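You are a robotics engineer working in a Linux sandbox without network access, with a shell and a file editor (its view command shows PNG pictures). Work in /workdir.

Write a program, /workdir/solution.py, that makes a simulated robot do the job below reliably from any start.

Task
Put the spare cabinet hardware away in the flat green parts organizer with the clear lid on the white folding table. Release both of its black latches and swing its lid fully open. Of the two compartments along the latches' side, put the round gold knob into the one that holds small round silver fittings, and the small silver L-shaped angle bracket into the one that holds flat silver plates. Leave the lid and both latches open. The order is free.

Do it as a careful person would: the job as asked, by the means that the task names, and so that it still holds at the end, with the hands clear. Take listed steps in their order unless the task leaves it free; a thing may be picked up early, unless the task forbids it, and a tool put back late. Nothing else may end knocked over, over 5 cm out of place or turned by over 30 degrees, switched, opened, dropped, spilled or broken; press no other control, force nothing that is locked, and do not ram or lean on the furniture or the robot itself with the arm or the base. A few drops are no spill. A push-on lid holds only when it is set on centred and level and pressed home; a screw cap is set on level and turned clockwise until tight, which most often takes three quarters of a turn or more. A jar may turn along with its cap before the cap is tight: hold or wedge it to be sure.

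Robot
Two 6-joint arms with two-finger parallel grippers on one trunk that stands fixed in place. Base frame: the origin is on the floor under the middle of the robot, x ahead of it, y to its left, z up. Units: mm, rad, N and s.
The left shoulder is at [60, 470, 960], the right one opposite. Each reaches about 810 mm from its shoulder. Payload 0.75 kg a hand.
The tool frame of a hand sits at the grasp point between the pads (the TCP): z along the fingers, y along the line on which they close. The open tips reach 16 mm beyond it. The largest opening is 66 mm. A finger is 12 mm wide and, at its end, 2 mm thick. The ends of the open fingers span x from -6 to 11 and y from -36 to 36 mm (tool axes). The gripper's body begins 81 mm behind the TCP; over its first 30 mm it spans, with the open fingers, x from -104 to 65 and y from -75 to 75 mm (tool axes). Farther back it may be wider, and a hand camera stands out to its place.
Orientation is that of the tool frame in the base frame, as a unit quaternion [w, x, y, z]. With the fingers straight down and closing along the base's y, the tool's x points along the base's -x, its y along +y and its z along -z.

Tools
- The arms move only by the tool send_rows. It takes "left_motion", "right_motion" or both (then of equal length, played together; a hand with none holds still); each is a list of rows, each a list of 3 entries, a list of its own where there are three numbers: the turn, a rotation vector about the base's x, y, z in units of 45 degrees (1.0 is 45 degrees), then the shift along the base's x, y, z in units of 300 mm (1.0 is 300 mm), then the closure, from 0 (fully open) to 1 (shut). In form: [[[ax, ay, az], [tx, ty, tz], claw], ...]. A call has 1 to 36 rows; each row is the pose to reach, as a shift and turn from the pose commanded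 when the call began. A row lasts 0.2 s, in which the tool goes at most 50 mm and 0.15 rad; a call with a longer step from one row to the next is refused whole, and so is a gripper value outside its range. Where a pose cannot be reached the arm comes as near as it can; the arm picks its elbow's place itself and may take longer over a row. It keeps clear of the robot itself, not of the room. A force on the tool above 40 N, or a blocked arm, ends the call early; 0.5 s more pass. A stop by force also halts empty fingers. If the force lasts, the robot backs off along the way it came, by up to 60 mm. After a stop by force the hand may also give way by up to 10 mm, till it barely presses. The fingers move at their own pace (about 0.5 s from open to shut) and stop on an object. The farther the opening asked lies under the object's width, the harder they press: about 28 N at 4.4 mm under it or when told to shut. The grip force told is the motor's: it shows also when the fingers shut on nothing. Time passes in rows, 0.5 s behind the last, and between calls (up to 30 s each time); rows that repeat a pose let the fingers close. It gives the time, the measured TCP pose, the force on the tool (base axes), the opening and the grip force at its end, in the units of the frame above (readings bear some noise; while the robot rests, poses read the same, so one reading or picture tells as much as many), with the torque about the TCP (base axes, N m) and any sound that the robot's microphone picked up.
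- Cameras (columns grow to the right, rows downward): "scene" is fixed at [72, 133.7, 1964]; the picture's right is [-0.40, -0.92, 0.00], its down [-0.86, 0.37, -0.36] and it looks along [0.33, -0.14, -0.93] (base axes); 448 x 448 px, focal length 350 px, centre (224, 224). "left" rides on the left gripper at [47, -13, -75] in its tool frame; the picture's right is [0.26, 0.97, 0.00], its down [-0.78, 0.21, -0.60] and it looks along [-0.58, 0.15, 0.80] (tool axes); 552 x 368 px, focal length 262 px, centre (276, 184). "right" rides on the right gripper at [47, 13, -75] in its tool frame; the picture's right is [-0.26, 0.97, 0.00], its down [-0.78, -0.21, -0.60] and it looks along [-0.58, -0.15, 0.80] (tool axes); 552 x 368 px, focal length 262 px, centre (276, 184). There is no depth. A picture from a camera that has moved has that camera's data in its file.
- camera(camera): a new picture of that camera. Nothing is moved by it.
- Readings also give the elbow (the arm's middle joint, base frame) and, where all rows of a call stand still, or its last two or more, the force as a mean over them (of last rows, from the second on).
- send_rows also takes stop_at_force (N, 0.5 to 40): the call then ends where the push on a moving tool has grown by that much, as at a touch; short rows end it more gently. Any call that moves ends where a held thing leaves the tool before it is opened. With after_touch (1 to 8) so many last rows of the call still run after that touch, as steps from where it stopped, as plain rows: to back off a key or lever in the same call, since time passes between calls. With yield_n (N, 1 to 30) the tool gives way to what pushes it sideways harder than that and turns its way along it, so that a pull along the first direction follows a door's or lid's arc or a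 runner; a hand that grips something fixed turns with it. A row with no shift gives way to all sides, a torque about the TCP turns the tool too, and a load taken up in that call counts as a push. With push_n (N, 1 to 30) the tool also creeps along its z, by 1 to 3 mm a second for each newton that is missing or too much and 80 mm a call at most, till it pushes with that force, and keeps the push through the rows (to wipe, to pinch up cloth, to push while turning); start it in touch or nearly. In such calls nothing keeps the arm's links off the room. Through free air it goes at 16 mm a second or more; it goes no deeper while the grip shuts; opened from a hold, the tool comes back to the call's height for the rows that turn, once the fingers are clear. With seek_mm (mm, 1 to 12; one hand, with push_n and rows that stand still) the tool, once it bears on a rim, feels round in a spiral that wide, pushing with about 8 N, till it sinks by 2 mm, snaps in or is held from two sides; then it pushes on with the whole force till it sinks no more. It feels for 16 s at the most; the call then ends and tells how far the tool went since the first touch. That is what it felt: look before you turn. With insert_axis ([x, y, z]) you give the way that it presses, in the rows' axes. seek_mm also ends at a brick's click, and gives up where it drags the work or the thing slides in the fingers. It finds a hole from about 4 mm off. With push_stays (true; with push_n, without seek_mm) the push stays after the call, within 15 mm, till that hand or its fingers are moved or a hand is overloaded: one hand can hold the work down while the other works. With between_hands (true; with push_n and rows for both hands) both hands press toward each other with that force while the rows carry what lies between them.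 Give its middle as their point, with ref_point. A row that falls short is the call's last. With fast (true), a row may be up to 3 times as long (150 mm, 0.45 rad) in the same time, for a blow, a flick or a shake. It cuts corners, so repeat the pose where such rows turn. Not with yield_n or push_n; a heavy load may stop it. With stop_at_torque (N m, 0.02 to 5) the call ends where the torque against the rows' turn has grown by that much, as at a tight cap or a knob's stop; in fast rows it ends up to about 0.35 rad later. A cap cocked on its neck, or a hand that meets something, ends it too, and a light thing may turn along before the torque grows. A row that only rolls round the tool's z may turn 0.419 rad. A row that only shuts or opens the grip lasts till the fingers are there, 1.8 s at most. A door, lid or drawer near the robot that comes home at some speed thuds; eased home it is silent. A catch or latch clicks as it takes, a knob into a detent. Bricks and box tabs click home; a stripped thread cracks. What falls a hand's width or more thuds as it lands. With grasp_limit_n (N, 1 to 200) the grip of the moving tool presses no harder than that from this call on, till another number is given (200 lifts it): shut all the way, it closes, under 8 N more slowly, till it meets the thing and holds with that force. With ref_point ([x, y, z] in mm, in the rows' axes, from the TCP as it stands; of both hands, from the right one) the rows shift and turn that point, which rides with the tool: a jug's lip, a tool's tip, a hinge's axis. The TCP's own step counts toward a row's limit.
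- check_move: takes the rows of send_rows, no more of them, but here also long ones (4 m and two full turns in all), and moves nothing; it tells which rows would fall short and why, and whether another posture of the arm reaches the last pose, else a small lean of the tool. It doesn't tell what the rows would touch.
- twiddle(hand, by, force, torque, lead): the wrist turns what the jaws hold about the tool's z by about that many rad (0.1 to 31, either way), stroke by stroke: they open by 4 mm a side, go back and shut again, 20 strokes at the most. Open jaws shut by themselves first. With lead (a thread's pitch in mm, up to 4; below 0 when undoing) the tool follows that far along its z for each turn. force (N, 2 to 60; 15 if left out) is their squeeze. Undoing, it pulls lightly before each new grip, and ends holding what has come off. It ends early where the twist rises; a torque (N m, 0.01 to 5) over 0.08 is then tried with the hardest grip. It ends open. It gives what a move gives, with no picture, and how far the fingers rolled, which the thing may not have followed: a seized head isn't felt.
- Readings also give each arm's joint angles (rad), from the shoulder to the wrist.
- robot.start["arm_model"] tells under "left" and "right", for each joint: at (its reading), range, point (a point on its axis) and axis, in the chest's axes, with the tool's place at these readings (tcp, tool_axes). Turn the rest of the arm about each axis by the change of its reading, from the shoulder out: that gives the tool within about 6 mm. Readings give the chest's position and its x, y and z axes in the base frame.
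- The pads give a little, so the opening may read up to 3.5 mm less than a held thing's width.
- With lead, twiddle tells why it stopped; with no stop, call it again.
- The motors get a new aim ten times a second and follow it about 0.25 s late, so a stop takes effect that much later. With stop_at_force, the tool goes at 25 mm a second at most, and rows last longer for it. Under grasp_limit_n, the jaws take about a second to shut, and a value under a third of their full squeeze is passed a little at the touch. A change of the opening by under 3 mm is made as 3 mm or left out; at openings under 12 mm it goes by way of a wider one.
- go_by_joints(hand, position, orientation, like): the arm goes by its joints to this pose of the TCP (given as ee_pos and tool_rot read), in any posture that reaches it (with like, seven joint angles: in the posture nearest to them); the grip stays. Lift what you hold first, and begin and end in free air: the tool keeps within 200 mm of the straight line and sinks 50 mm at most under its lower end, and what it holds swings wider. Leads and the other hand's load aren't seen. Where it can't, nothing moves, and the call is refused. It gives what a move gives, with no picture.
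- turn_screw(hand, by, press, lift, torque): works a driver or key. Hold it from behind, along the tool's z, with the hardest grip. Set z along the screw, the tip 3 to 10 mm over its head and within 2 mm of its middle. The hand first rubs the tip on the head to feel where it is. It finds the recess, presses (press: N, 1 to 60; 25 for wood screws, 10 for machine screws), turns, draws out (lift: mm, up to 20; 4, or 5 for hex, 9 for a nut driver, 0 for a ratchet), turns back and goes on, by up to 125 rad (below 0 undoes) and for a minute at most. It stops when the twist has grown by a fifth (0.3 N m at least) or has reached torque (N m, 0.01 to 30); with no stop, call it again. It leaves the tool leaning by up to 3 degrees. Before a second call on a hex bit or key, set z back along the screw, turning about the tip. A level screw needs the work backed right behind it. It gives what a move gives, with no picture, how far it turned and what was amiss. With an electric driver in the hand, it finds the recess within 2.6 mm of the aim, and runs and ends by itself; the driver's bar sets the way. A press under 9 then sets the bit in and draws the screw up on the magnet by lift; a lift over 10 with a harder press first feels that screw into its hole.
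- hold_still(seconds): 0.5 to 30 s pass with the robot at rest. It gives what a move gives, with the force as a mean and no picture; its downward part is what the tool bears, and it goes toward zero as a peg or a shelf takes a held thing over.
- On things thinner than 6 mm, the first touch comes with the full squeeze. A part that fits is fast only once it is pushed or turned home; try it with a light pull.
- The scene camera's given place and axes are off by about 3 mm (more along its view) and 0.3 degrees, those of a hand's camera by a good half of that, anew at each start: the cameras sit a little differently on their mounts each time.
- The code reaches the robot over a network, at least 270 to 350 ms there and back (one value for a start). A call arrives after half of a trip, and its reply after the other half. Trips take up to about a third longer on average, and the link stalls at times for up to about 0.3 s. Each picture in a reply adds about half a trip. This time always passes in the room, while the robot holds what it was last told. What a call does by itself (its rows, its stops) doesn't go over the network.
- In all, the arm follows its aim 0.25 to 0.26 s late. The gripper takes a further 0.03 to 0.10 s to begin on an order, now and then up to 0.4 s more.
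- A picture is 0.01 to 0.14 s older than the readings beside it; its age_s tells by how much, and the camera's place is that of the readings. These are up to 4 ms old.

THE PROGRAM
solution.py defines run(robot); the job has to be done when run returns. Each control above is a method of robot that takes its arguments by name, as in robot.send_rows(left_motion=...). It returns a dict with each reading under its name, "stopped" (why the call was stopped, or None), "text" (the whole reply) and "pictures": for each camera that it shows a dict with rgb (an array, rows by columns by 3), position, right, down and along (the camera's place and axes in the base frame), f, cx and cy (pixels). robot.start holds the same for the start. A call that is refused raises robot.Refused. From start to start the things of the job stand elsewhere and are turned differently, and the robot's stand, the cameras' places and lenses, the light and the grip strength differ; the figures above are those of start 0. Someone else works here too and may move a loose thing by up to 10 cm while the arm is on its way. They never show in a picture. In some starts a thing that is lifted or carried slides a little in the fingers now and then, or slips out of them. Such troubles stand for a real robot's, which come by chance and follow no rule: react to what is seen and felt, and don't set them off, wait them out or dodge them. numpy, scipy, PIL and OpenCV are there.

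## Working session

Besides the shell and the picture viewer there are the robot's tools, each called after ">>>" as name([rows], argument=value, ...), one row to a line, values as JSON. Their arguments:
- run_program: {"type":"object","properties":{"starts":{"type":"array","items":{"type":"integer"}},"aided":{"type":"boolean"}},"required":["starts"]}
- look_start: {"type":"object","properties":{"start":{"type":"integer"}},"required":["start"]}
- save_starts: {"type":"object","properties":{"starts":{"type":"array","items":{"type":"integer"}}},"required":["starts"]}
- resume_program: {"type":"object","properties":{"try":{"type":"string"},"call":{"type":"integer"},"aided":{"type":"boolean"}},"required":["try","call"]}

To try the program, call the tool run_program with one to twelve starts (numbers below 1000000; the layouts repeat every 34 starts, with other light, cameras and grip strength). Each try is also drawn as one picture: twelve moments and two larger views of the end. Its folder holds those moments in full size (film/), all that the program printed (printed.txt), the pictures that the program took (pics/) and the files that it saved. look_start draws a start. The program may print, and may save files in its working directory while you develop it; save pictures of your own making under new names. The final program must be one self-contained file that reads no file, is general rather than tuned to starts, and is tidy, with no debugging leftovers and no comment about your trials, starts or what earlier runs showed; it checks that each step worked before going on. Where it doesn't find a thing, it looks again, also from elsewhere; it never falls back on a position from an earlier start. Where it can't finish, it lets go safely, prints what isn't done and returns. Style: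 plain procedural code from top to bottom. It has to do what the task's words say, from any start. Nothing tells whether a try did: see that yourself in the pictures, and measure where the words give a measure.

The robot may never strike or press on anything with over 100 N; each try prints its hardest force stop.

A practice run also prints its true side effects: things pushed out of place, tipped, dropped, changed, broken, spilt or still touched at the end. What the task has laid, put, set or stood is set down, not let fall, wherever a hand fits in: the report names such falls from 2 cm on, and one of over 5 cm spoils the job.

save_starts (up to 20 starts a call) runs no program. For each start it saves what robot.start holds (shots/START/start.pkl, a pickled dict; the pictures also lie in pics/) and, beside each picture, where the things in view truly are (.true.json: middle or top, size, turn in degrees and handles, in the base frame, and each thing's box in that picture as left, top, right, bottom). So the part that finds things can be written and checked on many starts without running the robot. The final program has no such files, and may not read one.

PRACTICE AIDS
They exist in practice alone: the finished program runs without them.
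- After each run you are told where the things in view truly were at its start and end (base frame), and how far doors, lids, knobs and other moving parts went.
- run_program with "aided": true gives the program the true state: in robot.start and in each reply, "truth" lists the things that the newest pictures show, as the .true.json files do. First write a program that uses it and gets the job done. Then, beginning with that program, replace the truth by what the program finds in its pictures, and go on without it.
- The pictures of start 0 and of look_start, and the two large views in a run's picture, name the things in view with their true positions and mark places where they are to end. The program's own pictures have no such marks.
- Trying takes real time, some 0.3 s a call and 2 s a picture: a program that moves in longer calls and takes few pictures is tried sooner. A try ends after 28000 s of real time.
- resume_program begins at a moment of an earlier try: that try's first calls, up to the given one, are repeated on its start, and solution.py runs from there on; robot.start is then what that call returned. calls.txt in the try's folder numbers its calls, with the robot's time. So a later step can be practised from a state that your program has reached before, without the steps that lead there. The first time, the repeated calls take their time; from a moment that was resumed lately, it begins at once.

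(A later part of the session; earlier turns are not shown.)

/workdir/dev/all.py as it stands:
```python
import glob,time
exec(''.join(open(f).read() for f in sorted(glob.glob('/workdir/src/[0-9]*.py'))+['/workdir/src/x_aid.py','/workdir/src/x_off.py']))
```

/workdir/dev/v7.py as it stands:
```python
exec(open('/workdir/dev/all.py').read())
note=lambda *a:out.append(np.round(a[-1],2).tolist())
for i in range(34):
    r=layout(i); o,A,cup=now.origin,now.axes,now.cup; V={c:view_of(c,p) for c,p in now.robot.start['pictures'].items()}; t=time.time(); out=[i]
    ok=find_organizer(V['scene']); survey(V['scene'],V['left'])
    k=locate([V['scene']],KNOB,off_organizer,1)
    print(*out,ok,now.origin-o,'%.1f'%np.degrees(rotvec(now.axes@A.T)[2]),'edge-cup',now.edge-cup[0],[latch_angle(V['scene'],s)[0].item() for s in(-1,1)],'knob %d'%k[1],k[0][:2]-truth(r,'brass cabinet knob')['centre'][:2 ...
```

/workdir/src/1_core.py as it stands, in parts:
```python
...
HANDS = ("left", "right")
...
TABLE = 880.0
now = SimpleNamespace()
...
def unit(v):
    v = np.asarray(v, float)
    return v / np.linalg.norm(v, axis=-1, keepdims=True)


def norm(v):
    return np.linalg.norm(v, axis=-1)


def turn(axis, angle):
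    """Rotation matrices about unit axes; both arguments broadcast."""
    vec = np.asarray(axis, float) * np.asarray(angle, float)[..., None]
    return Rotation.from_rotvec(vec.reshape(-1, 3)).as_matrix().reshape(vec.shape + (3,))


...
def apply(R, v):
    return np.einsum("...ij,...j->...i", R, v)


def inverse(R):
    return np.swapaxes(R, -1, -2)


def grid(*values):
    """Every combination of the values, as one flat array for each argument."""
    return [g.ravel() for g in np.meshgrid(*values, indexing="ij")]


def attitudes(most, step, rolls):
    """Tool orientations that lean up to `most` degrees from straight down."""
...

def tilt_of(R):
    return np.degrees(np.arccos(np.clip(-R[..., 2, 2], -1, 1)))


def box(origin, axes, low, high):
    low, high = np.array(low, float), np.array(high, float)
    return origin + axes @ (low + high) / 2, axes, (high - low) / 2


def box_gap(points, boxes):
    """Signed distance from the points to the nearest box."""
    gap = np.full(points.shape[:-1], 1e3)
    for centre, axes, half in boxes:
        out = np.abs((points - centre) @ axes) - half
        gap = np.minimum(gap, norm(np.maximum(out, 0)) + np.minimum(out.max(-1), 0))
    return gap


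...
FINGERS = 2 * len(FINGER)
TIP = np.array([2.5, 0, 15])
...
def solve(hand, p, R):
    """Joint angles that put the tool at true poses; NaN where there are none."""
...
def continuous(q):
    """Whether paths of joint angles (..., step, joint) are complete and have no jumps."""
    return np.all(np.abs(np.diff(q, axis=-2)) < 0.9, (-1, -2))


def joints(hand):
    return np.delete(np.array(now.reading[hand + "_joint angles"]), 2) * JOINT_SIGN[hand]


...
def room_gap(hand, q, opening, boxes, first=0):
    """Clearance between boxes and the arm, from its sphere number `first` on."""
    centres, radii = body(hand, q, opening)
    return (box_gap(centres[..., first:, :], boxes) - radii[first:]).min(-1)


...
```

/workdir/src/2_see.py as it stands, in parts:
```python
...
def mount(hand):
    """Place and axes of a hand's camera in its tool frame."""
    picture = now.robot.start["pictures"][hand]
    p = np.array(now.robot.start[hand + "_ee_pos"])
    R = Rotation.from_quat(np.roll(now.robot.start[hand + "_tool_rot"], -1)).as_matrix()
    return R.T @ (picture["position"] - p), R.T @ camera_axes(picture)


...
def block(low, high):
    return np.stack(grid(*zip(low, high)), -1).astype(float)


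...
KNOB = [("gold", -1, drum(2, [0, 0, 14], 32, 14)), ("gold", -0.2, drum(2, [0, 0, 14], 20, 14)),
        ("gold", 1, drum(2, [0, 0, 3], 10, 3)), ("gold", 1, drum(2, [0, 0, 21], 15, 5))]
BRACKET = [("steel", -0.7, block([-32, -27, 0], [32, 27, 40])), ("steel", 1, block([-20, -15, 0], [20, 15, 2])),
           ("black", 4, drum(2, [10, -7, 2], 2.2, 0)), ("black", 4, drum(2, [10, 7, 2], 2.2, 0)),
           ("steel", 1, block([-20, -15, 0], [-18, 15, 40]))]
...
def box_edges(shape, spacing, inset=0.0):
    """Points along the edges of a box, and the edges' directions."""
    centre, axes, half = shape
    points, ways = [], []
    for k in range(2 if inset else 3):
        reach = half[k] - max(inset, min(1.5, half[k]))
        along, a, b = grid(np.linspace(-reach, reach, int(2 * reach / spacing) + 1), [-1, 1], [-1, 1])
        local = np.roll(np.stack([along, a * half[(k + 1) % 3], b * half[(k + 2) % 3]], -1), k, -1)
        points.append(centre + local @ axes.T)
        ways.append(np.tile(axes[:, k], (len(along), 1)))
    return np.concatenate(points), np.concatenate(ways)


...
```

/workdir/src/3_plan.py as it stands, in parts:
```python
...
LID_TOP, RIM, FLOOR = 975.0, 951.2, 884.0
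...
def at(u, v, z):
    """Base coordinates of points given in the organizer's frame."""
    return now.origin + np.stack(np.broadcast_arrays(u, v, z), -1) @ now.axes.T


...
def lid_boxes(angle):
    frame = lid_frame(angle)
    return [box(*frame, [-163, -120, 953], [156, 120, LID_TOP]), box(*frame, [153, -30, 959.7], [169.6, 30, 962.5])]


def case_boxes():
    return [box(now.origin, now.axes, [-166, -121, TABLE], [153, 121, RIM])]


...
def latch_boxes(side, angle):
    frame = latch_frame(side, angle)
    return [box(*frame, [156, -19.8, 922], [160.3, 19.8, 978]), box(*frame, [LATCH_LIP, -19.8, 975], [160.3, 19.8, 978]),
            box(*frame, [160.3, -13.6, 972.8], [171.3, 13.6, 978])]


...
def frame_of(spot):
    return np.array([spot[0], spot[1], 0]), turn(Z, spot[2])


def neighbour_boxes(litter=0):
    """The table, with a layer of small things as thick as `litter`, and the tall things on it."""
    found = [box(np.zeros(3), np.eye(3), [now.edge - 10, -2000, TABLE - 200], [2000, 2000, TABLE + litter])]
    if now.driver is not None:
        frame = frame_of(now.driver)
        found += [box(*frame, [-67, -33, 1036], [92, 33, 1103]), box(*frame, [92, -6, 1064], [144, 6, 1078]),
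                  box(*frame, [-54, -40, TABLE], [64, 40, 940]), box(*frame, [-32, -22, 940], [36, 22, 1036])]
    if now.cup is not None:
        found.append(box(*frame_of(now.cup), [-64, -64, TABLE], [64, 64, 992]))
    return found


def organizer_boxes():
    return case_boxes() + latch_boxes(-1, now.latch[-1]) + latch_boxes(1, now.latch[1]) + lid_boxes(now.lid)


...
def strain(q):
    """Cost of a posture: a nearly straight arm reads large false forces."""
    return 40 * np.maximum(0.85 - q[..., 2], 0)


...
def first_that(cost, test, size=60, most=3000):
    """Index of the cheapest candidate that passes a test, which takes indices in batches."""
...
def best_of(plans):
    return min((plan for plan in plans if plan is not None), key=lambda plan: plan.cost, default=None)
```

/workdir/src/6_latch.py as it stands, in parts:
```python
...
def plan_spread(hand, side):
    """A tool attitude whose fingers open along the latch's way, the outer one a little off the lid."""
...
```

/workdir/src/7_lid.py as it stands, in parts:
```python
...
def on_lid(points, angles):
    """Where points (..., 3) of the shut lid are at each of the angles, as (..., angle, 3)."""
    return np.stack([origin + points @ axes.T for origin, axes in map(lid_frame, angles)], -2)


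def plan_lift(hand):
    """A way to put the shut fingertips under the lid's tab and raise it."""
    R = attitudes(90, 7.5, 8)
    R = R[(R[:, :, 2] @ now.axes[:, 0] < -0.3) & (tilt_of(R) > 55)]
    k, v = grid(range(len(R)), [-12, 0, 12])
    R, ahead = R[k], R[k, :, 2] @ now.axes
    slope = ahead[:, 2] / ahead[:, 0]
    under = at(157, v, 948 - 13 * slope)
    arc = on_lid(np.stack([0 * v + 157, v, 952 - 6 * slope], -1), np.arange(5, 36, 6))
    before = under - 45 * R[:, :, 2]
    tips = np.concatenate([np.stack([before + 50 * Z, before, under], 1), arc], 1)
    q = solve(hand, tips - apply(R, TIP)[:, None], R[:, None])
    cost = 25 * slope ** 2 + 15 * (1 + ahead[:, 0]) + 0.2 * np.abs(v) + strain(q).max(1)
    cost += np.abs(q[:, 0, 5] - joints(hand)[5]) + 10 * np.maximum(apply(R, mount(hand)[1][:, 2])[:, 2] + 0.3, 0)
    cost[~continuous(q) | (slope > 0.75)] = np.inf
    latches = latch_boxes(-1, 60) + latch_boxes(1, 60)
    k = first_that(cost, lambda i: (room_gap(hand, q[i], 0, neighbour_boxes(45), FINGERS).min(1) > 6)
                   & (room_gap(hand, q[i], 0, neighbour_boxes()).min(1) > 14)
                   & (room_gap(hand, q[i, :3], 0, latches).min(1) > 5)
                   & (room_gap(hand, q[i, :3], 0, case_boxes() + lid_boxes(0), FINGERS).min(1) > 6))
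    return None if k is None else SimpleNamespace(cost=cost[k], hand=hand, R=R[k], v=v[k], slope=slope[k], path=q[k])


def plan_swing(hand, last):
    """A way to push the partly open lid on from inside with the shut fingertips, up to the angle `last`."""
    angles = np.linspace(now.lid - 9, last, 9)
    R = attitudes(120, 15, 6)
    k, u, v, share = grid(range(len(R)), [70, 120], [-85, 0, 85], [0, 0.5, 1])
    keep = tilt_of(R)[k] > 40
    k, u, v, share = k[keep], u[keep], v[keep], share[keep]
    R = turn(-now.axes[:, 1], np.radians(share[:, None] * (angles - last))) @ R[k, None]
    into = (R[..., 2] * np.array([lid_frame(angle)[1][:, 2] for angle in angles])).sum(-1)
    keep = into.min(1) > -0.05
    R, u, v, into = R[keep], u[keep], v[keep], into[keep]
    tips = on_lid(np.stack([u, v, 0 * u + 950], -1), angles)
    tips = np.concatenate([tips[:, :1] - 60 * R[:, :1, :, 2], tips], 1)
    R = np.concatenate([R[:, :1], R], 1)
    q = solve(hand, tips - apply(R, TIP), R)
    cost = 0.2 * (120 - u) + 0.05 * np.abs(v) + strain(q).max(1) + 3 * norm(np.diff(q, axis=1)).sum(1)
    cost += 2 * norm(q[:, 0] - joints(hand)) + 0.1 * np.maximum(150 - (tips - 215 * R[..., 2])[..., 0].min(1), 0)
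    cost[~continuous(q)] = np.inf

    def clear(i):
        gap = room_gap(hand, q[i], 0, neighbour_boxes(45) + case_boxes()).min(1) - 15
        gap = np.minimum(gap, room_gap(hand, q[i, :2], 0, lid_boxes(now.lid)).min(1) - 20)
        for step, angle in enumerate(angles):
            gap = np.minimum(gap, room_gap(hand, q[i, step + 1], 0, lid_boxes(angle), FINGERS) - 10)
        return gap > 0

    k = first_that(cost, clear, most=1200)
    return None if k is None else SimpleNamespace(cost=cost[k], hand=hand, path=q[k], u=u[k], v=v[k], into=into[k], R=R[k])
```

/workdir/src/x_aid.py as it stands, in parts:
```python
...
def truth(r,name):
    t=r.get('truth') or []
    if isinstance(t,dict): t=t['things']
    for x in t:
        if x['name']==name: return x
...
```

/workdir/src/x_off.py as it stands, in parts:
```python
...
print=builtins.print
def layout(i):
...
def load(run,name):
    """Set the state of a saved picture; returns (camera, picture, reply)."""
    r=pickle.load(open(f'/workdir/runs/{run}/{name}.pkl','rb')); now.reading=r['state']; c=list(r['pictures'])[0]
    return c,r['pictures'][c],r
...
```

```bash
cd /workdir && cat > src/8_carry.py <<'E'


# ---------------------------------------------------------------- the knob and the bracket

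def compartment(side):
    """Places on the floor of a compartment on the latches' side, and how little each is liked."""
    u, v = grid([-24, 0, 24], [-14, 0, 14])
    u, v, drop = np.tile(u, 3), np.tile(v, 3), np.repeat([0, 11, 26], len(u))
    return at(74.5 + u, 57 * side + v, FLOOR + 7 + drop), 0.2 * np.hypot(u, v) + 0.05 * drop ** 2


def thing_box(thing, margin=0):
    origin, axes = frame_of(thing.spot)
    return box(origin + thing.level * Z, axes, thing.low - margin, thing.high + margin)


def plan_grasp(hand, thing, tilt, others):
    """A way to come down on a thing with the fingers leaning by `tilt` about the line on which they close."""
    R = tool_axes(thing.spot[2] + np.arange(thing.ways) * 2 * np.pi / thing.ways, np.radians(tilt))
    p = frame_of(thing.spot)[0] + thing.level * Z + turn(Z, thing.spot[2]) @ thing.grip
    ahead = R[:, :, 2]
    q = solve(hand, np.stack([p - 45 * ahead + 30 * Z, p - 35 * ahead, p + 0 * ahead, p + 0 * ahead + 60 * Z], 1), R[:, None])
    cost = strain(q).max(1) + np.abs(q[:, 0, 5]) + 3 * np.abs(q[:, 0, 3]) + 8 * np.maximum(q[:, 0, 4] - 1.7, 0)
    cost[~continuous(q)] = np.inf
    tall = neighbour_boxes()[1:] + (organizer_boxes() if thing.level < RIM else [])
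    gap = np.minimum(room_gap(hand, q, thing.opening, tall + others).min(1) - 4,
                     room_gap(hand, q, thing.opening, neighbour_boxes(35) + organizer_boxes(), FINGERS).min(1) - 6)
    cost = np.where(gap > 0, cost + np.maximum(14 - gap, 0), np.inf)
    k = np.argmin(cost)
    return SimpleNamespace(cost=cost[k], hand=hand, p=p, R=R[k], path=q[k], gap=gap[k]) if np.isfinite(cost[k]) else None


def plan_release(grasp, thing, places, dislike, boxes):
    """A way to set a grasped thing down upright on one of the places, clear of the boxes."""
    hand, base = grasp.hand, frame_of(thing.spot)[0] + thing.level * Z
    corners = block(thing.low + 3 * Z, thing.high) @ turn(Z, thing.spot[2]).T
    k, yaw = grid(range(len(places)), np.radians(np.arange(0, 360, 15)))
    spin = turn(Z, yaw)
    p, R = places[k] + apply(spin, grasp.p - base), spin @ grasp.R
    back = 35 * (Z - R[:, :, 2])
    q = solve(hand, np.stack([p + 1.3 * back, p + 0.6 * back, p], 1), R[:, None])
    cost = dislike[k] + strain(q).max(1) + np.abs(q[:, 0, 5]) + 3 * np.abs(q[:, 0, 3])
    cost[~continuous(q)] = np.inf
    held = (places[k, None] + corners @ inverse(spin))[:, None] + np.array([1.3, 0.6, 0])[:, None, None] * back[:, None, None]

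    def clear(i):
        return ((room_gap(hand, q[i], thing.width + 14, boxes).min(1) > 7) & (box_gap(held[i], boxes).min((1, 2)) > 9)
                & (room_gap(hand, q[i], thing.width + 14, neighbour_boxes(35), FINGERS).min(1) > 8))

    best = first_that(cost, clear)
    if best is None:
        return None
    return SimpleNamespace(cost=cost[best], path=q[best], p=p[best], R=R[best], place=places[k[best]], yaw=yaw[best])


def plan_carry(hand, thing, places, dislike, boxes, others):
    """The cheapest pair of a grasp and a release."""
    best = None
    for tilt in sorted(range(-48, 49, 8), key=abs):
        cost = 0.012 * tilt ** 2
        grasp = plan_grasp(hand, thing, tilt, others) if best is None or cost < best.cost else None
        release = grasp and plan_release(grasp, thing, places, dislike, boxes + others)
        if release:
            cost += grasp.cost + release.cost
            best = best_of([best, SimpleNamespace(cost=cost, hand=hand, tilt=tilt, grasp=grasp, release=release)])
    return best


def open_boxes():
    """What is in the way at the open organizer: its walls, latches and lid, and the tall things."""
    walls = [([-166, -121], [3, 121]), ([3, -3], [153, 3]), ([3, 111], [153, 121]), ([3, -121], [153, -111]),
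             ([146, -121], [153, 121])]
    walls = [box(now.origin, now.axes, low + [TABLE], high + [RIM]) for low, high in walls]
    return walls + organizer_boxes()[1:] + neighbour_boxes()[1:]


def things():
    knob = SimpleNamespace(name="knob", shape=KNOB, low=np.array([-13, -13, 0]), high=np.array([13, 13, 27]),
                           grip=np.array([0, 0, 23]), ways=24, width=31, opening=58)
    bracket = SimpleNamespace(name="bracket", shape=BRACKET, low=np.array([-20, -15, 0]), high=np.array([20, 15, 40]),
                              grip=np.array([-19, 0, 28]), ways=2, width=2, opening=30)
    return knob, bracket
E
python - <<'E'
import re
p='/workdir/src/1_core.py'; s=open(p).read()
s=s.replace('''def tilt_of(R):''','''def tool_axes(heading, tilt):
    """Tool orientations whose fingers close along a level heading and lean about it."""
    way = apply(turn(Z, heading), X)
    return turn(way, tilt) @ np.stack([np.cross(way, -Z), way, 0 * way - Z], -1)


def tilt_of(R):''')
open(p,'w').write(s)
E
cat >> src/x_off.py <<'E'
def true_things(r):
    k,b=things()
    for t,n in((k,'brass cabinet knob'),(b,'angle bracket')):
        x=truth(r,n); t.spot=np.array(x['centre'][:2]+[np.radians(x['yaw'])]); t.level=TABLE
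    k.side,b.side=1,-1
    return k,b
E
cat > dev/p3.py <<'E'
exec(open('/workdir/dev/all.py').read())
for i in range(34):
    r=layout(i); now.latch={-1:60,1:60}; now.lid=105; T=true_things(r); out='%2d'%i; t0=time.time()
    for t in T:
        o=[thing_box(x) for x in T if x is not t]
        g=[min([abs(a) for a in range(-48,49,8) if plan_grasp(h,t,a,o)],default='-') for h in HANDS]
        p=best_of(plan_carry(h,t,*compartment(t.side),open_boxes(),o) for h in HANDS)
        out+='  %s grasp %2s %2s '%(t.name,*g)+('%s c%2.0f t%3d z%d gap%3.0f'%(p.hand[0],p.cost,p.tilt,p.release.place[2],p.grasp.gap) if p else '         --           ')
    print(out,'%.1f'%(time.time()-t0))
E
python dev/p3.py; grep -n "yaw\|flip" dev/v7.py | head
```

```text
 0  knob grasp  0  - l c13 t 16 z891 gap  9  bracket grasp  0  - l c23 t 32 z891 gap 10 1.4
 1  knob grasp  0  - l c 5 t  8 z891 gap 14  bracket grasp  0  - l c15 t 24 z891 gap 24 1.2
 2  knob grasp  0  - l c23 t 32 z891 gap 14  bracket grasp  0 24 r c19 t 32 z891 gap 40 1.3
 3  knob grasp 16  -          --             bracket grasp  0  -          --            1.2
 4  knob grasp 24  - l c31 t 32 z891 gap  9  bracket grasp  0  - l c 4 t-16 z891 gap 16 1.3
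 5  knob grasp  0  - l c25 t-24 z902 gap 12  bracket grasp  0  - l c66 t 40 z917 gap 35 1.5
 6  knob grasp  0  - l c 0 t  0 z891 gap 16  bracket grasp  0  - l c 1 t  0 z891 gap 33 0.9
 7  knob grasp  -  -          --             bracket grasp  0  - l c23 t 32 z891 gap 45 1.2
 8  knob grasp 16  -          --             bracket grasp  0  - l c25 t 32 z891 gap 28 1.2
 9  knob grasp  0  - l c17 t 24 z891 gap 14  bracket grasp  0  - l c31 t 32 z891 gap 10 1.3
10  knob grasp  0  0 r c 1 t  0 z891 gap 15  bracket grasp  0  8 r c 5 t-16 z891 gap 14 0.9
11  knob grasp  -  -          --             bracket grasp  -  -          --            1.0
12  knob grasp  0  - l c 0 t  0 z891 gap 22  bracket grasp  0  - l c 1 t  0 z891 gap 35 0.9
13  knob grasp  -  -          --             bracket grasp 24  - l c39 t 40 z902 gap 12 1.1
14  knob grasp 16  - l c25 t-16 z902 gap  2  bracket grasp  -  -          --            1.1
15  knob grasp  0 32 l c34 t 32 z902 gap 15  bracket grasp  0  - l c 7 t-16 z891 gap 27 1.7
16  knob grasp  0  - l c19 t 24 z891 gap 11  bracket grasp  -  -          --            1.2
17  knob grasp  0  - l c20 t 24 z902 gap 14  bracket grasp  0  - l c19 t 24 z891 gap 40 1.4
18  knob grasp  0  - l c 0 t  0 z891 gap 30  bracket grasp  0  - l c 0 t  0 z891 gap 39 0.9
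19  knob grasp  0  - l c 0 t  0 z891 gap 16  bracket grasp  -  -          --            1.0
20  knob grasp  0 24 r c22 t 24 z891 gap 19  bracket grasp  0  8 r c15 t 16 z891 gap 31 1.8
21  knob grasp  0  - l c13 t 24 z891 gap 15  bracket grasp  -  -          --            1.3
22  knob grasp 16  -          --             bracket grasp 16  -          --            1.2
23  knob grasp  0 24 r c32 t 32 z891 gap  5  bracket grasp  0 16 l c11 t 16 z891 gap 20 1.4
24  knob grasp  -  -          --             bracket grasp  -  -          --            1.1
25  knob grasp  0  - l c67 t 32 z917 gap 15  bracket grasp  0 16 l c13 t-16 z891 gap 13 1.3
26  knob grasp  8  -          --             bracket grasp  -  -          --            1.3
27  knob grasp  0  - l c18 t 16 z891 gap  5  bracket grasp  8  - l c26 t 32 z891 gap  8 1.6
28  knob grasp 24  -          --             bracket grasp 16  - l c21 t 24 z891 gap 13 1.1
29  knob grasp  0  - l c 4 t -8 z891 gap 22  bracket grasp  0  - l c 9 t 16 z891 gap 19 1.2
30  knob grasp  0  - l c10 t  8 z891 gap 16  bracket grasp  0  - l c25 t 24 z891 gap  1 1.3
31  knob grasp  0  - l c10 t 16 z891 gap 16  bracket grasp  0  - l c39 t 32 z902 gap 18 1.2
32  knob grasp  0  - l c 4 t -8 z891 gap 14  bracket grasp  0  - l c12 t-16 z891 gap 32 1.2
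33  knob grasp  0 24 r c29 t-24 z902 gap  7  bracket grasp  0 16 l c 8 t 16 z891 gap 21 1.7
```

```bash
cd /workdir && cat > dev/p4.py <<'E'
exec(open('/workdir/dev/all.py').read())
import sys
def virtual(t):
    best=None
    for h in HANDS:
        for tilt in (0,16,-16,24,-24,32,-32,40,-40):
            if best is not None and 0.012*tilt**2>best: break
            g=SimpleNamespace(hand=h,R=tool_axes(np.array(t.spot[2]),np.radians(tilt)),p=frame_of(t.spot)[0]+t.level*Z+turn(Z,t.spot[2])@t.grip)
            r=plan_release(g,t,*compartment(t.side),open_boxes())
            if r and (best is None or r.cost+0.012*tilt**2<best): best=r.cost+0.012*tilt**2; hb=h
    return (best,hb) if best is not None else None
res={}
for i in map(int,sys.argv[1:]):
    r=layout(i); o0,A0=now.origin,now.axes; T=true_things(r); rows=[]
    for d,a in [(0,0)]+[(d,a) for d in (20,38) for a in range(0,360,45)]:
      for th in (-20,-10,0,10,20):
        now.origin=o0+A0@[d*np.cos(np.radians(a)),d*np.sin(np.radians(a)),0]; now.axes=turn(Z,np.radians(th))@A0; now.lid=0; now.latch={-1:0,1:0}
        row=dict(d=d,a=a,th=th,edge=now.origin[0]-now.edge); rows.append(row)
        pts=at(*grid(np.arange(-166,175,10.),np.arange(-121,122,11.),[900]))
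        row['foot']=box_gap(pts,neighbour_boxes()[1:]).min()
        if row['foot']<8: continue
        row['L']=[(lambda p:p.cost if p else 99)(best_of(plan_spread(h,s) for h in HANDS)) for s in (1,-1)]
        pts=on_lid(np.stack(grid(np.arange(-160,170,10.),np.arange(-120,121,10.),[975]),-1),[105]); row['gap']=box_gap(pts,neighbour_boxes()[1:]).min()
        if row['gap']<5: continue
        now.latch={-1:60,1:60}
        p=best_of(plan_lift(h) for h in HANDS); row['lift']=(p.cost,p.hand) if p else None
        if not p: continue
        now.lid=105; row['put']=[virtual(t) for t in T]
    pickle.dump(rows,open(f'/workdir/dev/ps{i}.pkl','wb'))
E
export OMP_NUM_THREADS=1 OPENBLAS_NUM_THREADS=1; (python dev/p4.py 4 7 8 11 13 3 0 2 5 9 16 > /tmp/a.log 2>&1 &  python dev/p4.py 22 24 26 28 1 17 31 21 27 25 15 > /tmp/b.log 2>&1; wait); cat /tmp/a.log /tmp/b.log; ls dev/ps*
```

```text
dev/ps0.pkl
dev/ps1.pkl
dev/ps11.pkl
dev/ps13.pkl
dev/ps15.pkl
dev/ps16.pkl
dev/ps17.pkl
dev/ps2.pkl
dev/ps21.pkl
dev/ps22.pkl
dev/ps24.pkl
dev/ps25.pkl
dev/ps26.pkl
dev/ps27.pkl
dev/ps28.pkl
dev/ps3.pkl
dev/ps31.pkl
dev/ps4.pkl
dev/ps5.pkl
dev/ps7.pkl
dev/ps8.pkl
dev/ps9.pkl
```

```bash
cd /workdir && cat > dev/p5.py <<'E'
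import pickle,glob
for i in [0,1,2,5,9,16,17,21,27,31,15,25,3,26,4,7,8,11,13,22,24,28]:
    R=pickle.load(open(f'/workdir/dev/ps{i}.pkl','rb'))
    mv=lambda r:r['d']*0.4+abs(r['th'])*0.8
    L=sorted([r for r in R if 'L' in r and max(r['L'])<99],key=lambda r:mv(r)+sum(r['L']))
    F=sorted([r for r in R if r.get('put') and all(r['put']) and r['gap']>12],key=lambda r:mv(r)+r['lift'][0]+sum(p[0] for p in r['put']))
    s=lambda r:'d%d a%d th%d'%(r['d'],r['a'],r['th'])
    print('%2d'%i,'L n%d'%len(L),(s(L[0]),[round(x) for x in L[0]['L']]) if L else '','| F n%d'%len(F),'nlift',sum(1 for r in R if r.get('lift')),[(s(f),'gap %d'%f['gap'],'lift %d%s'%(f['lift'][0],f['lift'][1][0]),['%d%s'%(p[0],p[1][0]) for p in f['put']],[round(x) for x in f['L']]) for f in F[:2]])
E
python dev/p5.py | sed "s/np.float64//g; s/'//g"
```

```text
 0 L n70 (d20 a45 th0, [11, 27]) | F n14 nlift 21 [(d20 a45 th10, gap 19, lift 14l, [5r, 10l], [13, 25]), (d20 a45 th20, gap 12, lift 6l, [5r, 9l], [12, 26])]
 1 L n38 (d38 a45 th0, [3, 13]) | F n0 nlift 0 []
 2 L n33 (d0 a0 th20, [5, 23]) | F n2 nlift 3 [(d38 a0 th0, gap 13, lift 18l, [5r, 16r], [20, 99]), (d38 a0 th10, gap 13, lift 14l, [5r, 17r], [18, 99])]
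 5 L n50 (d20 a135 th20, [4, 23]) | F n33 nlift 39 [(d0 a0 th0, gap 18, lift 14l, [5r, 21r], [20, 99]), (d20 a90 th0, gap 18, lift 14l, [5r, 15r], [18, 48])]
 9 L n48 (d38 a45 th0, [13, 28]) | F n16 nlift 26 [(d20 a45 th0, gap 20, lift 14l, [7r, 18l], [17, 34]), (d38 a45 th0, gap 32, lift 14l, [6l, 13l], [13, 28])]
16 L n37 (d38 a45 th0, [13, 30]) | F n26 nlift 31 [(d38 a45 th0, gap 38, lift 14l, [6l, 15l], [13, 30]), (d0 a0 th0, gap 12, lift 14l, [12l, 24l], [21, 49])]
17 L n59 (d38 a90 th10, [2, 21]) | F n22 nlift 28 [(d20 a0 th20, gap 13, lift 0l, [4r, 7l], [5, 27]), (d38 a0 th10, gap 15, lift 1l, [6r, 5l], [13, 36])]
21 L n52 (d38 a45 th0, [10, 27]) | F n14 nlift 19 [(d20 a45 th10, gap 19, lift 14l, [6l, 15l], [15, 31]), (d20 a0 th10, gap 22, lift 14l, [7l, 15l], [15, 33])]
27 L n81 (d38 a45 th0, [4, 17]) | F n33 nlift 42 [(d20 a45 th0, gap 24, lift 14l, [5l, 10l], [7, 21]), (d0 a0 th10, gap 25, lift 14l, [6l, 11l], [12, 25])]
31 L n52 (d20 a45 th0, [11, 28]) | F n4 nlift 6 [(d38 a45 th10, gap 13, lift 14l, [5l, 10l], [9, 22]), (d38 a45 th20, gap 21, lift 7l, [5l, 10l], [10, 21])]
15 L n79 (d0 a0 th0, [2, 7]) | F n71 nlift 72 [(d0 a0 th0, gap 67, lift 0r, [0r, 1r], [2, 7]), (d0 a0 th10, gap 109, lift 0r, [0r, 0r], [2, 5])]
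25 L n85 (d0 a0 th0, [2, 4]) | F n85 nlift 85 [(d0 a0 th0, gap 192, lift 0r, [0r, 0r], [2, 4]), (d20 a270 th0, gap 211, lift 0r, [0r, 0r], [2, 4])]
 3 L n44 (d38 a180 th0, [8, 12]) | F n0 nlift 0 []
26 L n7 (d38 a180 th0, [35, 4]) | F n0 nlift 0 []
 4 L n36 (d38 a225 th-10, [21, 2]) | F n14 nlift 14 [(d20 a270 th-20, gap 192, lift 3r, [10l, 0l], [21, 2]), (d38 a315 th-20, gap 210, lift 1r, [9r, 0l], [25, 5])]
 7 L n52 (d20 a225 th0, [21, 7]) | F n0 nlift 0 []
 8 L n28 (d38 a225 th0, [18, 4]) | F n0 nlift 0 []
11 L n68 (d0 a0 th0, [18, 4]) | F n5 nlift 5 [(d38 a270 th-20, gap 168, lift 7r, [4r, 0r], [7, 3]), (d20 a225 th-20, gap 156, lift 12r, [6r, 0l], [15, 8])]
13 L n27 (d38 a225 th0, [26, 10]) | F n0 nlift 0 []
22 L n22 (d38 a225 th0, [22, 2]) | F n0 nlift 0 []
24 L n23 (d38 a225 th0, [27, 10]) | F n0 nlift 0 []
28 L n1 (d38 a225 th-20, [33, 19]) | F n0 nlift 0 []
```

```bash
cd /workdir && python - <<'E'
p='/workdir/src/7_lid.py'; s=open(p).read()
a=s.index('def plan_lift'); b=s.index('def plan_swing')
s=s[:a]+'''def plan_lift(hand):
    """A way to put the shut fingertips under the lid's tab, from the front or from the side, and raise it."""
    R = attitudes(90, 7.5, 12)
    R = R[(R[:, :, 2] @ now.axes[:, 0] < -0.1) & (tilt_of(R) > 55)]
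    k, v = grid(range(len(R)), [-12, 0, 12])
    R, ahead = R[k], R[k, :, 2] @ now.axes
    slope, (inward, across) = -ahead[:, 2] / norm(ahead[:, :2]), np.abs(unit(ahead[:, :2]).T)
    u = 157 + 5 * across ** 2
    covered = np.minimum((169.6 - u) / inward, (30 + np.sign(ahead[:, 1]) * v) / (across + 1e-6))
    under = at(u, v, 948 - slope * covered)
    arc = on_lid(np.stack([u, v, 952 - slope * covered * (1 + across) / 2], -1), np.arange(5, 36, 6))
    before = under - 36 * R[:, :, 2]
    tips = np.concatenate([np.stack([before + 50 * Z, before, under], 1), arc], 1)
    q = solve(hand, tips - apply(R, TIP)[:, None], R[:, None])
    cost = 25 * slope ** 2 + 8 * across ** 2 + 0.1 * np.abs(v) + strain(q).max(1) + np.abs(q[:, 0, 5] - joints(hand)[5])
    cost += 10 * np.maximum(apply(R, mount(hand)[1][:, 2])[:, 2] + 0.3, 0)
    cost[~continuous(q) | (slope > 0.65) | (covered > 26)] = np.inf

    def clear(i):
        gap = np.minimum(room_gap(hand, q[i], 0, neighbour_boxes(45), FINGERS).min(1) - 6,
                         room_gap(hand, q[i], 0, neighbour_boxes()).min(1) - 14)
        gap = np.minimum(gap, room_gap(hand, q[i, :3], 0, latch_boxes(-1, 60) + latch_boxes(1, 60)).min(1) - 4)
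        gap = np.minimum(gap, room_gap(hand, q[i, :3], 0, case_boxes() + lid_boxes(0), FINGERS).min(1) - 6)
        return np.minimum(gap, room_gap(hand, q[i, :3], 0, lid_boxes(0)[:1]).min(1)) > 0

    k = first_that(cost, clear)
    return None if k is None else SimpleNamespace(cost=cost[k], hand=hand, R=R[k], v=v[k], slope=slope[k], path=q[k])


'''+s[b:]
open(p,'w').write(s)
E
cat > dev/p6.py <<'E'
exec(open('/workdir/dev/all.py').read())
for i in range(34):
    r=layout(i); o0,A0=now.origin,now.axes; out='%2d'%i; t=time.time()
    c='A' if A0[1,0]>0.5 else 'C' if A0[1,0]<-0.5 else 'B'
    for d in {'A':[(0,0),(20,0),(38,0),(27,27)],'B':[(0,0)],'C':[(0,0),(-20,0),(-38,0),(-27,-27),(0,38)]}[c]:
        now.origin=o0+A0@[*d,0]
        p=best_of(plan_lift(h) for h in HANDS); out+=' | '+('%s %2.0f s%.2f hd%3.0f'%(p.hand[0],p.cost,p.slope,np.degrees(np.arctan2(p.R[:,2]@now.axes[:,1],-p.R[:,2]@now.axes[:,0]))) if p else '     --         ')
    print(c,out,'%.1f'%(time.time()-t))
E
python dev/p6.py | sort
```

```text
A  0 | l 12 s0.58 hd  2 | l 12 s0.58 hd  2 | l 12 s0.58 hd  2 | l 12 s0.58 hd  2 2.7
A  1 | l 12 s0.58 hd  8 | l 12 s0.58 hd  8 | l 12 s0.58 hd  8 | l 12 s0.58 hd  8 3.5
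A  2 | l 22 s0.58 hd-20 | l 18 s0.58 hd-20 | l 15 s0.58 hd-20 | l 13 s0.58 hd-11 2.7
A  3 |      --          |      --          |      --          |      --          0.2
A  5 | l 12 s0.58 hd -1 | l 12 s0.58 hd -1 | l 12 s0.58 hd  8 | l 12 s0.58 hd  8 2.9
A  9 | l 12 s0.58 hd-14 | l 12 s0.58 hd-14 | l 12 s0.58 hd-14 | l 12 s0.58 hd-14 2.9
A 14 | l 12 s0.58 hd -1 | l 12 s0.58 hd -1 | l 12 s0.58 hd -1 | l 12 s0.58 hd -1 3.0
A 16 | l 13 s0.58 hd -9 | l 12 s0.58 hd  0 | l 13 s0.58 hd  0 | l 12 s0.58 hd  9 2.8
A 17 | l 11 s0.58 hd  7 | l  8 s0.41 hd-29 | l  5 s0.27 hd-26 | l  3 s0.27 hd-18 2.6
A 19 | l 12 s0.58 hd  4 | l 12 s0.58 hd  4 | l 12 s0.58 hd  4 | l 12 s0.58 hd  4 3.4
A 21 | l 13 s0.58 hd -8 | l 13 s0.58 hd -8 | l 12 s0.58 hd  0 | l 12 s0.58 hd  0 2.5
A 27 | l 12 s0.58 hd  4 | l 12 s0.58 hd  4 | l 12 s0.58 hd  4 | l 12 s0.58 hd  4 2.8
A 29 | l 12 s0.58 hd -4 | l 12 s0.58 hd -4 | l 10 s0.58 hd -4 | l  7 s0.41 hd-15 3.1
A 30 | l 12 s0.58 hd-11 | l 12 s0.58 hd-11 | l 12 s0.58 hd-11 | l 12 s0.58 hd-11 3.2
A 31 | l 13 s0.58 hd-11 | l 13 s0.58 hd-11 | l 13 s0.58 hd-11 | l 12 s0.58 hd -2 2.5
A 32 | l 12 s0.58 hd  8 | l 12 s0.58 hd  8 | l 12 s0.58 hd  8 | l 12 s0.58 hd  8 3.3
B  6 | l  0 s-0.00 hd -6 0.1
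B 10 | r  0 s0.00 hd  6 0.2
B 12 | l  0 s-0.00 hd -3 0.1
B 15 | r  0 s0.00 hd -1 0.1
B 18 | l  0 s-0.00 hd  5 0.1
B 20 | r  0 s0.00 hd  1 0.3
B 23 | r  0 s0.00 hd -1 0.5
B 25 | r  0 s0.00 hd -9 0.1
B 33 | r  0 s0.00 hd -8 0.1
C  4 |      --          |      --          |      --          |      --          |      --          7.2
C  7 |      --          |      --          |      --          |      --          |      --          5.1
C  8 |      --          |      --          |      --          |      --          |      --          5.7
C 11 |      --          |      --          |      --          |      --          |      --          6.2
C 13 |      --          |      --          |      --          |      --          |      --          4.8
C 22 |      --          |      --          |      --          |      --          |      --          4.3
C 24 |      --          |      --          |      --          |      --          |      --          4.2
C 26 |      --          |      --          |      --          |      --          |      --          3.1
C 28 |      --          |      --          |      --          |      --          |      --          3.8
```

```bash
cd /workdir && cat > dev/p7.py <<'E'
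exec(open('/workdir/dev/all.py').read())
r=layout(1)
for d in (0,20,38):
    o=now.origin; now.origin=o+d*now.axes[:,0]
    pts=on_lid(np.stack(grid(np.arange(-160,170,10.),np.arange(-120,121,10.),[975]),-1),[105])[:,0]; g=box_gap(pts,neighbour_boxes()[1:]); print(d,g.min(),(pts[g.argmin()]-now.origin)@now.axes); now.origin=o
src=open('/workdir/src/7_lid.py').read()
src=src.replace("    def clear(i):\n        gap = np.minimum(room_gap(hand, q[i], 0, neighbour_boxes(45)","    return locals()\n    def clear(i):\n        gap = np.minimum(room_gap(hand, q[i], 0, neighbour_boxes(45)")
exec(src)
for i in (7,22):
    r=layout(i); L=SimpleNamespace(**plan_lift('right')); hand='right'
    i=np.where(np.isfinite(L.cost))[0]; q=L.q
    G=np.stack([room_gap(hand, q[i], 0, neighbour_boxes(45)[:1], FINGERS).min(1)-6,room_gap(hand, q[i], 0, neighbour_boxes()[1:]).min(1) - 14,room_gap(hand, q[i, :3], 0, latch_boxes(-1, 60) + latch_boxes(1, 60)).min(1) - 4,room_gap(hand, q[i, :3], 0, case_boxes() + lid_boxes(0), FINGERS).min(1) - 6,room_gap(hand, q[i, :3], 0, lid_boxes(0)[:1]).min(1)],1)
    for k in np.argsort(-G.min(1))[:10]:
        j=i[k]; print('hd %.0f slope %.2f v %d cov %.0f'%(np.degrees(np.arcsin(L.across[j])),L.slope[j],L.v[j],L.covered[j]),'x',L.R[j][:,0]@now.axes,'litter,drv,latch,palm,lid',G[k])
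E
python dev/p7.py
```

```text
0 -27.468750027153536 [-215.2  -60.  1075.1]
20 -11.196751987195217 [-217.8  -70.  1084.8]
38 1.19425197947148 [-223.   -80.  1104.1]
hd 82 slope 0.58 v -12 cov 18 x [ 1.   0.1 -0. ] litter,drv,latch,palm,lid [-10.5  17.7  -6.2 -11.5  -8.1]
hd 73 slope 0.58 v -12 cov 19 x [0.5 0.6 0.7] litter,drv,latch,palm,lid [-11.9  -7.6  -8.8   1.1  -6.3]
hd 73 slope 0.58 v -12 cov 19 x [ 1.   0.2 -0.2] litter,drv,latch,palm,lid [-12.5   4.1 -11.9   0.1  -2.1]
hd 82 slope 0.58 v -12 cov 18 x [0.8 0.4 0.4] litter,drv,latch,palm,lid [ -8.2  13.7  -9.7  -5.9 -12.9]
hd 64 slope 0.58 v 12 cov 20 x [ 0.9  0.3 -0.3] litter,drv,latch,palm,lid [-13.3 -14.1 -13.3   9.4   2.8]
hd 64 slope 0.58 v -12 cov 20 x [ 0.9  0.3 -0.3] litter,drv,latch,palm,lid [-13.3  -8.3 -15.1   9.6   2.8]
hd 64 slope 0.58 v 0 cov 20 x [ 0.9  0.3 -0.3] litter,drv,latch,palm,lid [-13.3 -11.2 -15.1   9.4   2.8]
hd 73 slope 0.58 v -12 cov 19 x [ 0.8 -0.1 -0.6] litter,drv,latch,palm,lid [ -7.8  -3.3 -11.2 -15.4  -9.4]
hd 64 slope 0.58 v -12 cov 20 x [0.5 0.6 0.6] litter,drv,latch,palm,lid [ -4.5 -15.6 -12.1   8.9  -0.2]
hd 73 slope 0.58 v -12 cov 19 x [-0.  -0.5 -0.9] litter,drv,latch,palm,lid [ -4.9 -11.9 -11.7 -16.2 -10.2]
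hd 78 slope 0.58 v -12 cov 18 x [0.2 0.5 0.8] litter,drv,latch,palm,lid [  1.1 -14.   -5.   -7.6 -10.1]
hd 78 slope 0.58 v -12 cov 18 x [ 1.   0.  -0.3] litter,drv,latch,palm,lid [-12.5 -15.8  -6.2 -13.5  -7.5]
hd 82 slope 0.41 v -12 cov 18 x [0.2 0.4 0.9] litter,drv,latch,palm,lid [ -7.6  -5.2  -5.7 -17.2 -12.7]
hd 82 slope 0.41 v -12 cov 18 x [0.7 0.4 0.6] litter,drv,latch,palm,lid [-13.9 -19.  -10.4 -10.4 -13.5]
hd 82 slope 0.41 v -12 cov 18 x [ 0.3 -0.3 -0.9] litter,drv,latch,palm,lid [-19.4 -13.9  -8.8 -18.1 -13. ]
hd 82 slope 0.41 v -12 cov 18 x [-0.3  0.3  0.9] litter,drv,latch,palm,lid [-16.7 -16.7  -7.  -20.7 -14.7]
hd 78 slope 0.27 v -12 cov 18 x [0.3 0.3 0.9] litter,drv,latch,palm,lid [-14.9 -11.1 -11.9 -21.7 -15.7]
hd 82 slope 0.41 v -12 cov 18 x [ 0.7 -0.2 -0.7] litter,drv,latch,palm,lid [-17.6 -15.4 -11.7 -22.2 -16.2]
hd 77 slope 0.13 v -12 cov 18 x [0.3 0.2 0.9] litter,drv,latch,palm,lid [-22.5 -10.4 -17.9 -19.  -13. ]
hd 78 slope 0.27 v -12 cov 18 x [-0.2  0.2  0.9] litter,drv,latch,palm,lid [-23.6 -11.8 -11.8 -18.4 -12.4]
```

```bash
cd /workdir && python - <<'E'
p='/workdir/src/1_core.py'; s=open(p).read()
s=s.replace('''def box(origin, axes, low, high):
    low, high = np.array(low, float), np.array(high, float)
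    return origin + axes @ (low + high) / 2, axes, (high - low) / 2
''','''def box(origin, axes, low, high, rounding=0):
    low, high = np.array(low, float), np.array(high, float)
    return origin + axes @ (low + high) / 2, axes, (high - low) / 2, rounding
''')
s=s.replace('''    for centre, axes, half in boxes:
        out = np.abs((points - centre) @ axes) - half
        gap = np.minimum(gap, norm(np.maximum(out, 0)) + np.minimum(out.max(-1), 0))''','''    for centre, axes, half, rounding in boxes:
        out = np.abs((points - centre) @ axes) - half + rounding
        gap = np.minimum(gap, norm(np.maximum(out, 0)) + np.minimum(out.max(-1), 0) - rounding)''')
open(p,'w').write(s)
p='/workdir/src/2_see.py'; s=open(p).read()
s=s.replace("for centre, axes, half in boxes:","for centre, axes, half, _ in boxes:").replace("centre, axes, half = shape","centre, axes, half, _ = shape")
open(p,'w').write(s)
p='/workdir/src/3_plan.py'; s=open(p).read()
s=s.replace("box(*frame, [-67, -33, 1036], [92, 33, 1103])","box(*frame, [-67, -32, 1038], [92, 32, 1103], 24)")
s=s.replace("box(*frame, [-32, -22, 940], [36, 22, 1036])","box(*frame, [-32, -21, 925], [36, 21, 1060], 12)")
s=s.replace("box(*frame, [-163, -120, 953], [156, 120, LID_TOP])","box(*frame, [-163, -120, 953], [156, 120, LID_TOP], 4)")
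open(p,'w').write(s)
p='/workdir/src/7_lid.py'; s=open(p).read()
open('/workdir/dev/old_lift.py','w').write(s)
a=s.index('def plan_lift'); b=s.index('def plan_swing')
s=s[:a]+'''def plan_lift(hand):
    """A way to pinch the lid's tab across its width and raise it."""
    tilt, roll, sense = grid(np.arange(8, 65, 7), np.arange(-20, 21, 10), [-1, 1])
    out, across = now.axes[:, 0], now.axes[:, 1]
    R = tool_axes(np.arctan2(sense * across[1], sense * across[0]), 0 * tilt)
    R = turn(across, np.radians(tilt)) @ turn(out, np.radians(roll)) @ R
    pinch = np.stack([0 * roll + 2.5, 0 * roll, 6 - 0.5 * np.abs(roll)], -1)
    p = on_lid(np.array([166.5, 0, 961]), np.arange(0, 37, 6)) - apply(R, pinch)[:, None]
    back = -R[:, None, :, 2]
    q = solve(hand, np.concatenate([p[:, :1] + 60 * back, p, p[:, -1:] + 45 * back], 1), R[:, None])
    cost = 0.01 * (tilt - 25) ** 2 + 0.01 * (np.abs(roll) - 10) ** 2 + strain(q).max(1)
    cost += np.abs(q[:, 0, 5] - joints(hand)[5]) + 20 * np.maximum(apply(R, mount(hand)[1][:, 2])[:, 2] + 0.5, 0)
    gap = np.minimum(room_gap(hand, q, 66, neighbour_boxes(45)).min(1) - 8,
                     room_gap(hand, q[:, :2], 66, case_boxes() + lid_boxes(0), FINGERS).min(1) - 8)
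    cost = np.where(continuous(q) & (gap > 0), cost + np.maximum(14 - gap, 0), np.inf)
    k = np.argmin(cost)
    return SimpleNamespace(cost=cost[k], hand=hand, R=R[k], path=q[k], tilt=tilt[k], roll=roll[k], gap=gap[k]) if np.isfinite(cost[k]) else None


'''+s[b:]
open(p,'w').write(s)
E
cat > dev/p6.py <<'E'
exec(open('/workdir/dev/all.py').read())
for i in range(34):
    r=layout(i); o0,A0=now.origin,now.axes; out='%2d'%i; t=time.time()
    c='A' if A0[1,0]>0.5 else 'C' if A0[1,0]<-0.5 else 'B'
    for d in {'A':[(0,0),(20,0),(38,0),(27,27)],'B':[(0,0)],'C':[(0,0),(-20,0),(-38,0),(-27,-27),(0,38)]}[c]:
        now.origin=o0+A0@[*d,0]
        p=best_of(plan_lift(h) for h in HANDS); out+=' | '+('%s %2.0f t%2d r%3d g%2d %s'%(p.hand[0],p.cost,p.tilt,p.roll,min(p.gap,99),'out' if p.R[:,0]@now.axes[:,0]>0 else 'in ') if p else '     --              ')
    print(c,out,'%.1f'%(time.time()-t))
E
python dev/p6.py | sort
```

```text
A  0 | l 10 t50 r-10 g11 in  | l  8 t43 r-10 g12 in  | l  6 t43 r-10 g12 in  | l  6 t43 r-10 g12 in  0.3
A  1 | l  6 t43 r  0 g20 in  | l  6 t43 r  0 g20 in  | l  5 t36 r  0 g19 in  | l  4 t36 r  0 g19 in  0.3
A  2 | l 48 t57 r-20 g 4 out | l 33 t50 r-20 g 4 in  | l 26 t50 r-20 g 4 in  | l 20 t50 r-20 g 4 in  0.4
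A  3 |      --               |      --               |      --               |      --               0.4
A  5 | l 18 t50 r-10 g11 in  | l 18 t43 r-20 g 5 in  | l 15 t43 r-20 g 5 in  | l  9 t43 r-10 g12 in  0.3
A  9 | l 11 t50 r-10 g11 in  | l 10 t50 r-10 g11 in  | l  7 t43 r-10 g12 in  | l  7 t43 r-10 g12 in  0.3
A 14 | l  6 t43 r-10 g12 in  | l  7 t36 r-10 g11 in  | l  7 t36 r-10 g 9 in  | l  6 t36 r-10 g11 in  0.3
A 16 | l 18 t50 r-10 g11 in  | l 16 t43 r-20 g 5 in  | l 13 t43 r-10 g12 in  | l  8 t43 r-10 g12 in  0.3
A 17 | l  8 t43 r  0 g20 in  | l  7 t43 r  0 g20 in  | l  6 t36 r  0 g19 in  | l  7 t43 r  0 g20 in  0.3
A 19 | l  6 t36 r  0 g19 in  | l  4 t36 r  0 g19 in  | l  4 t36 r  0 g19 in  | l  3 t29 r  0 g19 in  0.3
A 21 | l 18 t50 r-20 g 4 in  | l 15 t50 r-10 g11 in  | l 15 t43 r-20 g 5 in  | l 10 t43 r-10 g12 in  0.3
A 27 | l 10 t50 r-10 g11 in  | l  8 t43 r-10 g12 in  | l  7 t43 r-10 g12 in  | l  6 t43 r-10 g12 in  0.3
A 29 | l  4 t36 r  0 g19 in  | l  4 t29 r  0 g19 in  | l  3 t29 r  0 g19 in  | l  3 t29 r  0 g19 out 0.3
A 30 | l  7 t43 r-10 g12 in  | l  6 t43 r  0 g20 in  | l  6 t36 r-10 g11 in  | l  4 t36 r  0 g19 in  0.3
A 31 | l 18 t50 r-20 g 4 in  | l 17 t43 r-20 g 5 in  | l 15 t50 r-10 g11 in  | l 10 t50 r-10 g11 in  0.3
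A 32 | l  6 t36 r-10 g11 in  | l  6 t36 r-10 g11 in  | l  6 t36 r-10 g11 in  | l  4 t36 r  0 g19 in  0.3
B  6 | l  3 t29 r  0 g19 in  0.1
B 10 | r  2 t22 r  0 g19 out 0.1
B 12 | l  1 t29 r 10 g15 in  0.1
B 15 | r  5 t36 r-10 g11 in  0.1
B 18 | l  1 t29 r 10 g14 in  0.1
B 20 | r  2 t22 r  0 g19 out 0.1
B 23 | r  1 t22 r-10 g15 out 0.1
B 25 | r  3 t22 r  0 g20 out 0.1
B 33 | r  2 t22 r-10 g18 out 0.1
C  4 |      --               |      --               |      --               | r 31 t36 r 20 g 3 out |      --               0.4
C  7 |      --               |      --               |      --               | r 31 t22 r 20 g 0 out |      --               0.4
C  8 |      --               |      --               | r 34 t22 r 20 g 0 out | r 21 t22 r 20 g 0 out |      --               0.4
C 11 |      --               | r 28 t22 r 20 g 0 out | r 22 t29 r 20 g 1 out | r 17 t29 r 20 g 1 out |      --               0.4
C 13 |      --               |      --               |      --               |      --               |      --               0.4
C 22 |      --               |      --               |      --               |      --               |      --               0.4
C 24 |      --               |      --               |      --               |      --               |      --               0.4
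C 26 |      --               |      --               |      --               |      --               |      --               0.5
C 28 |      --               |      --               |      --               |      --               |      --               0.4
```

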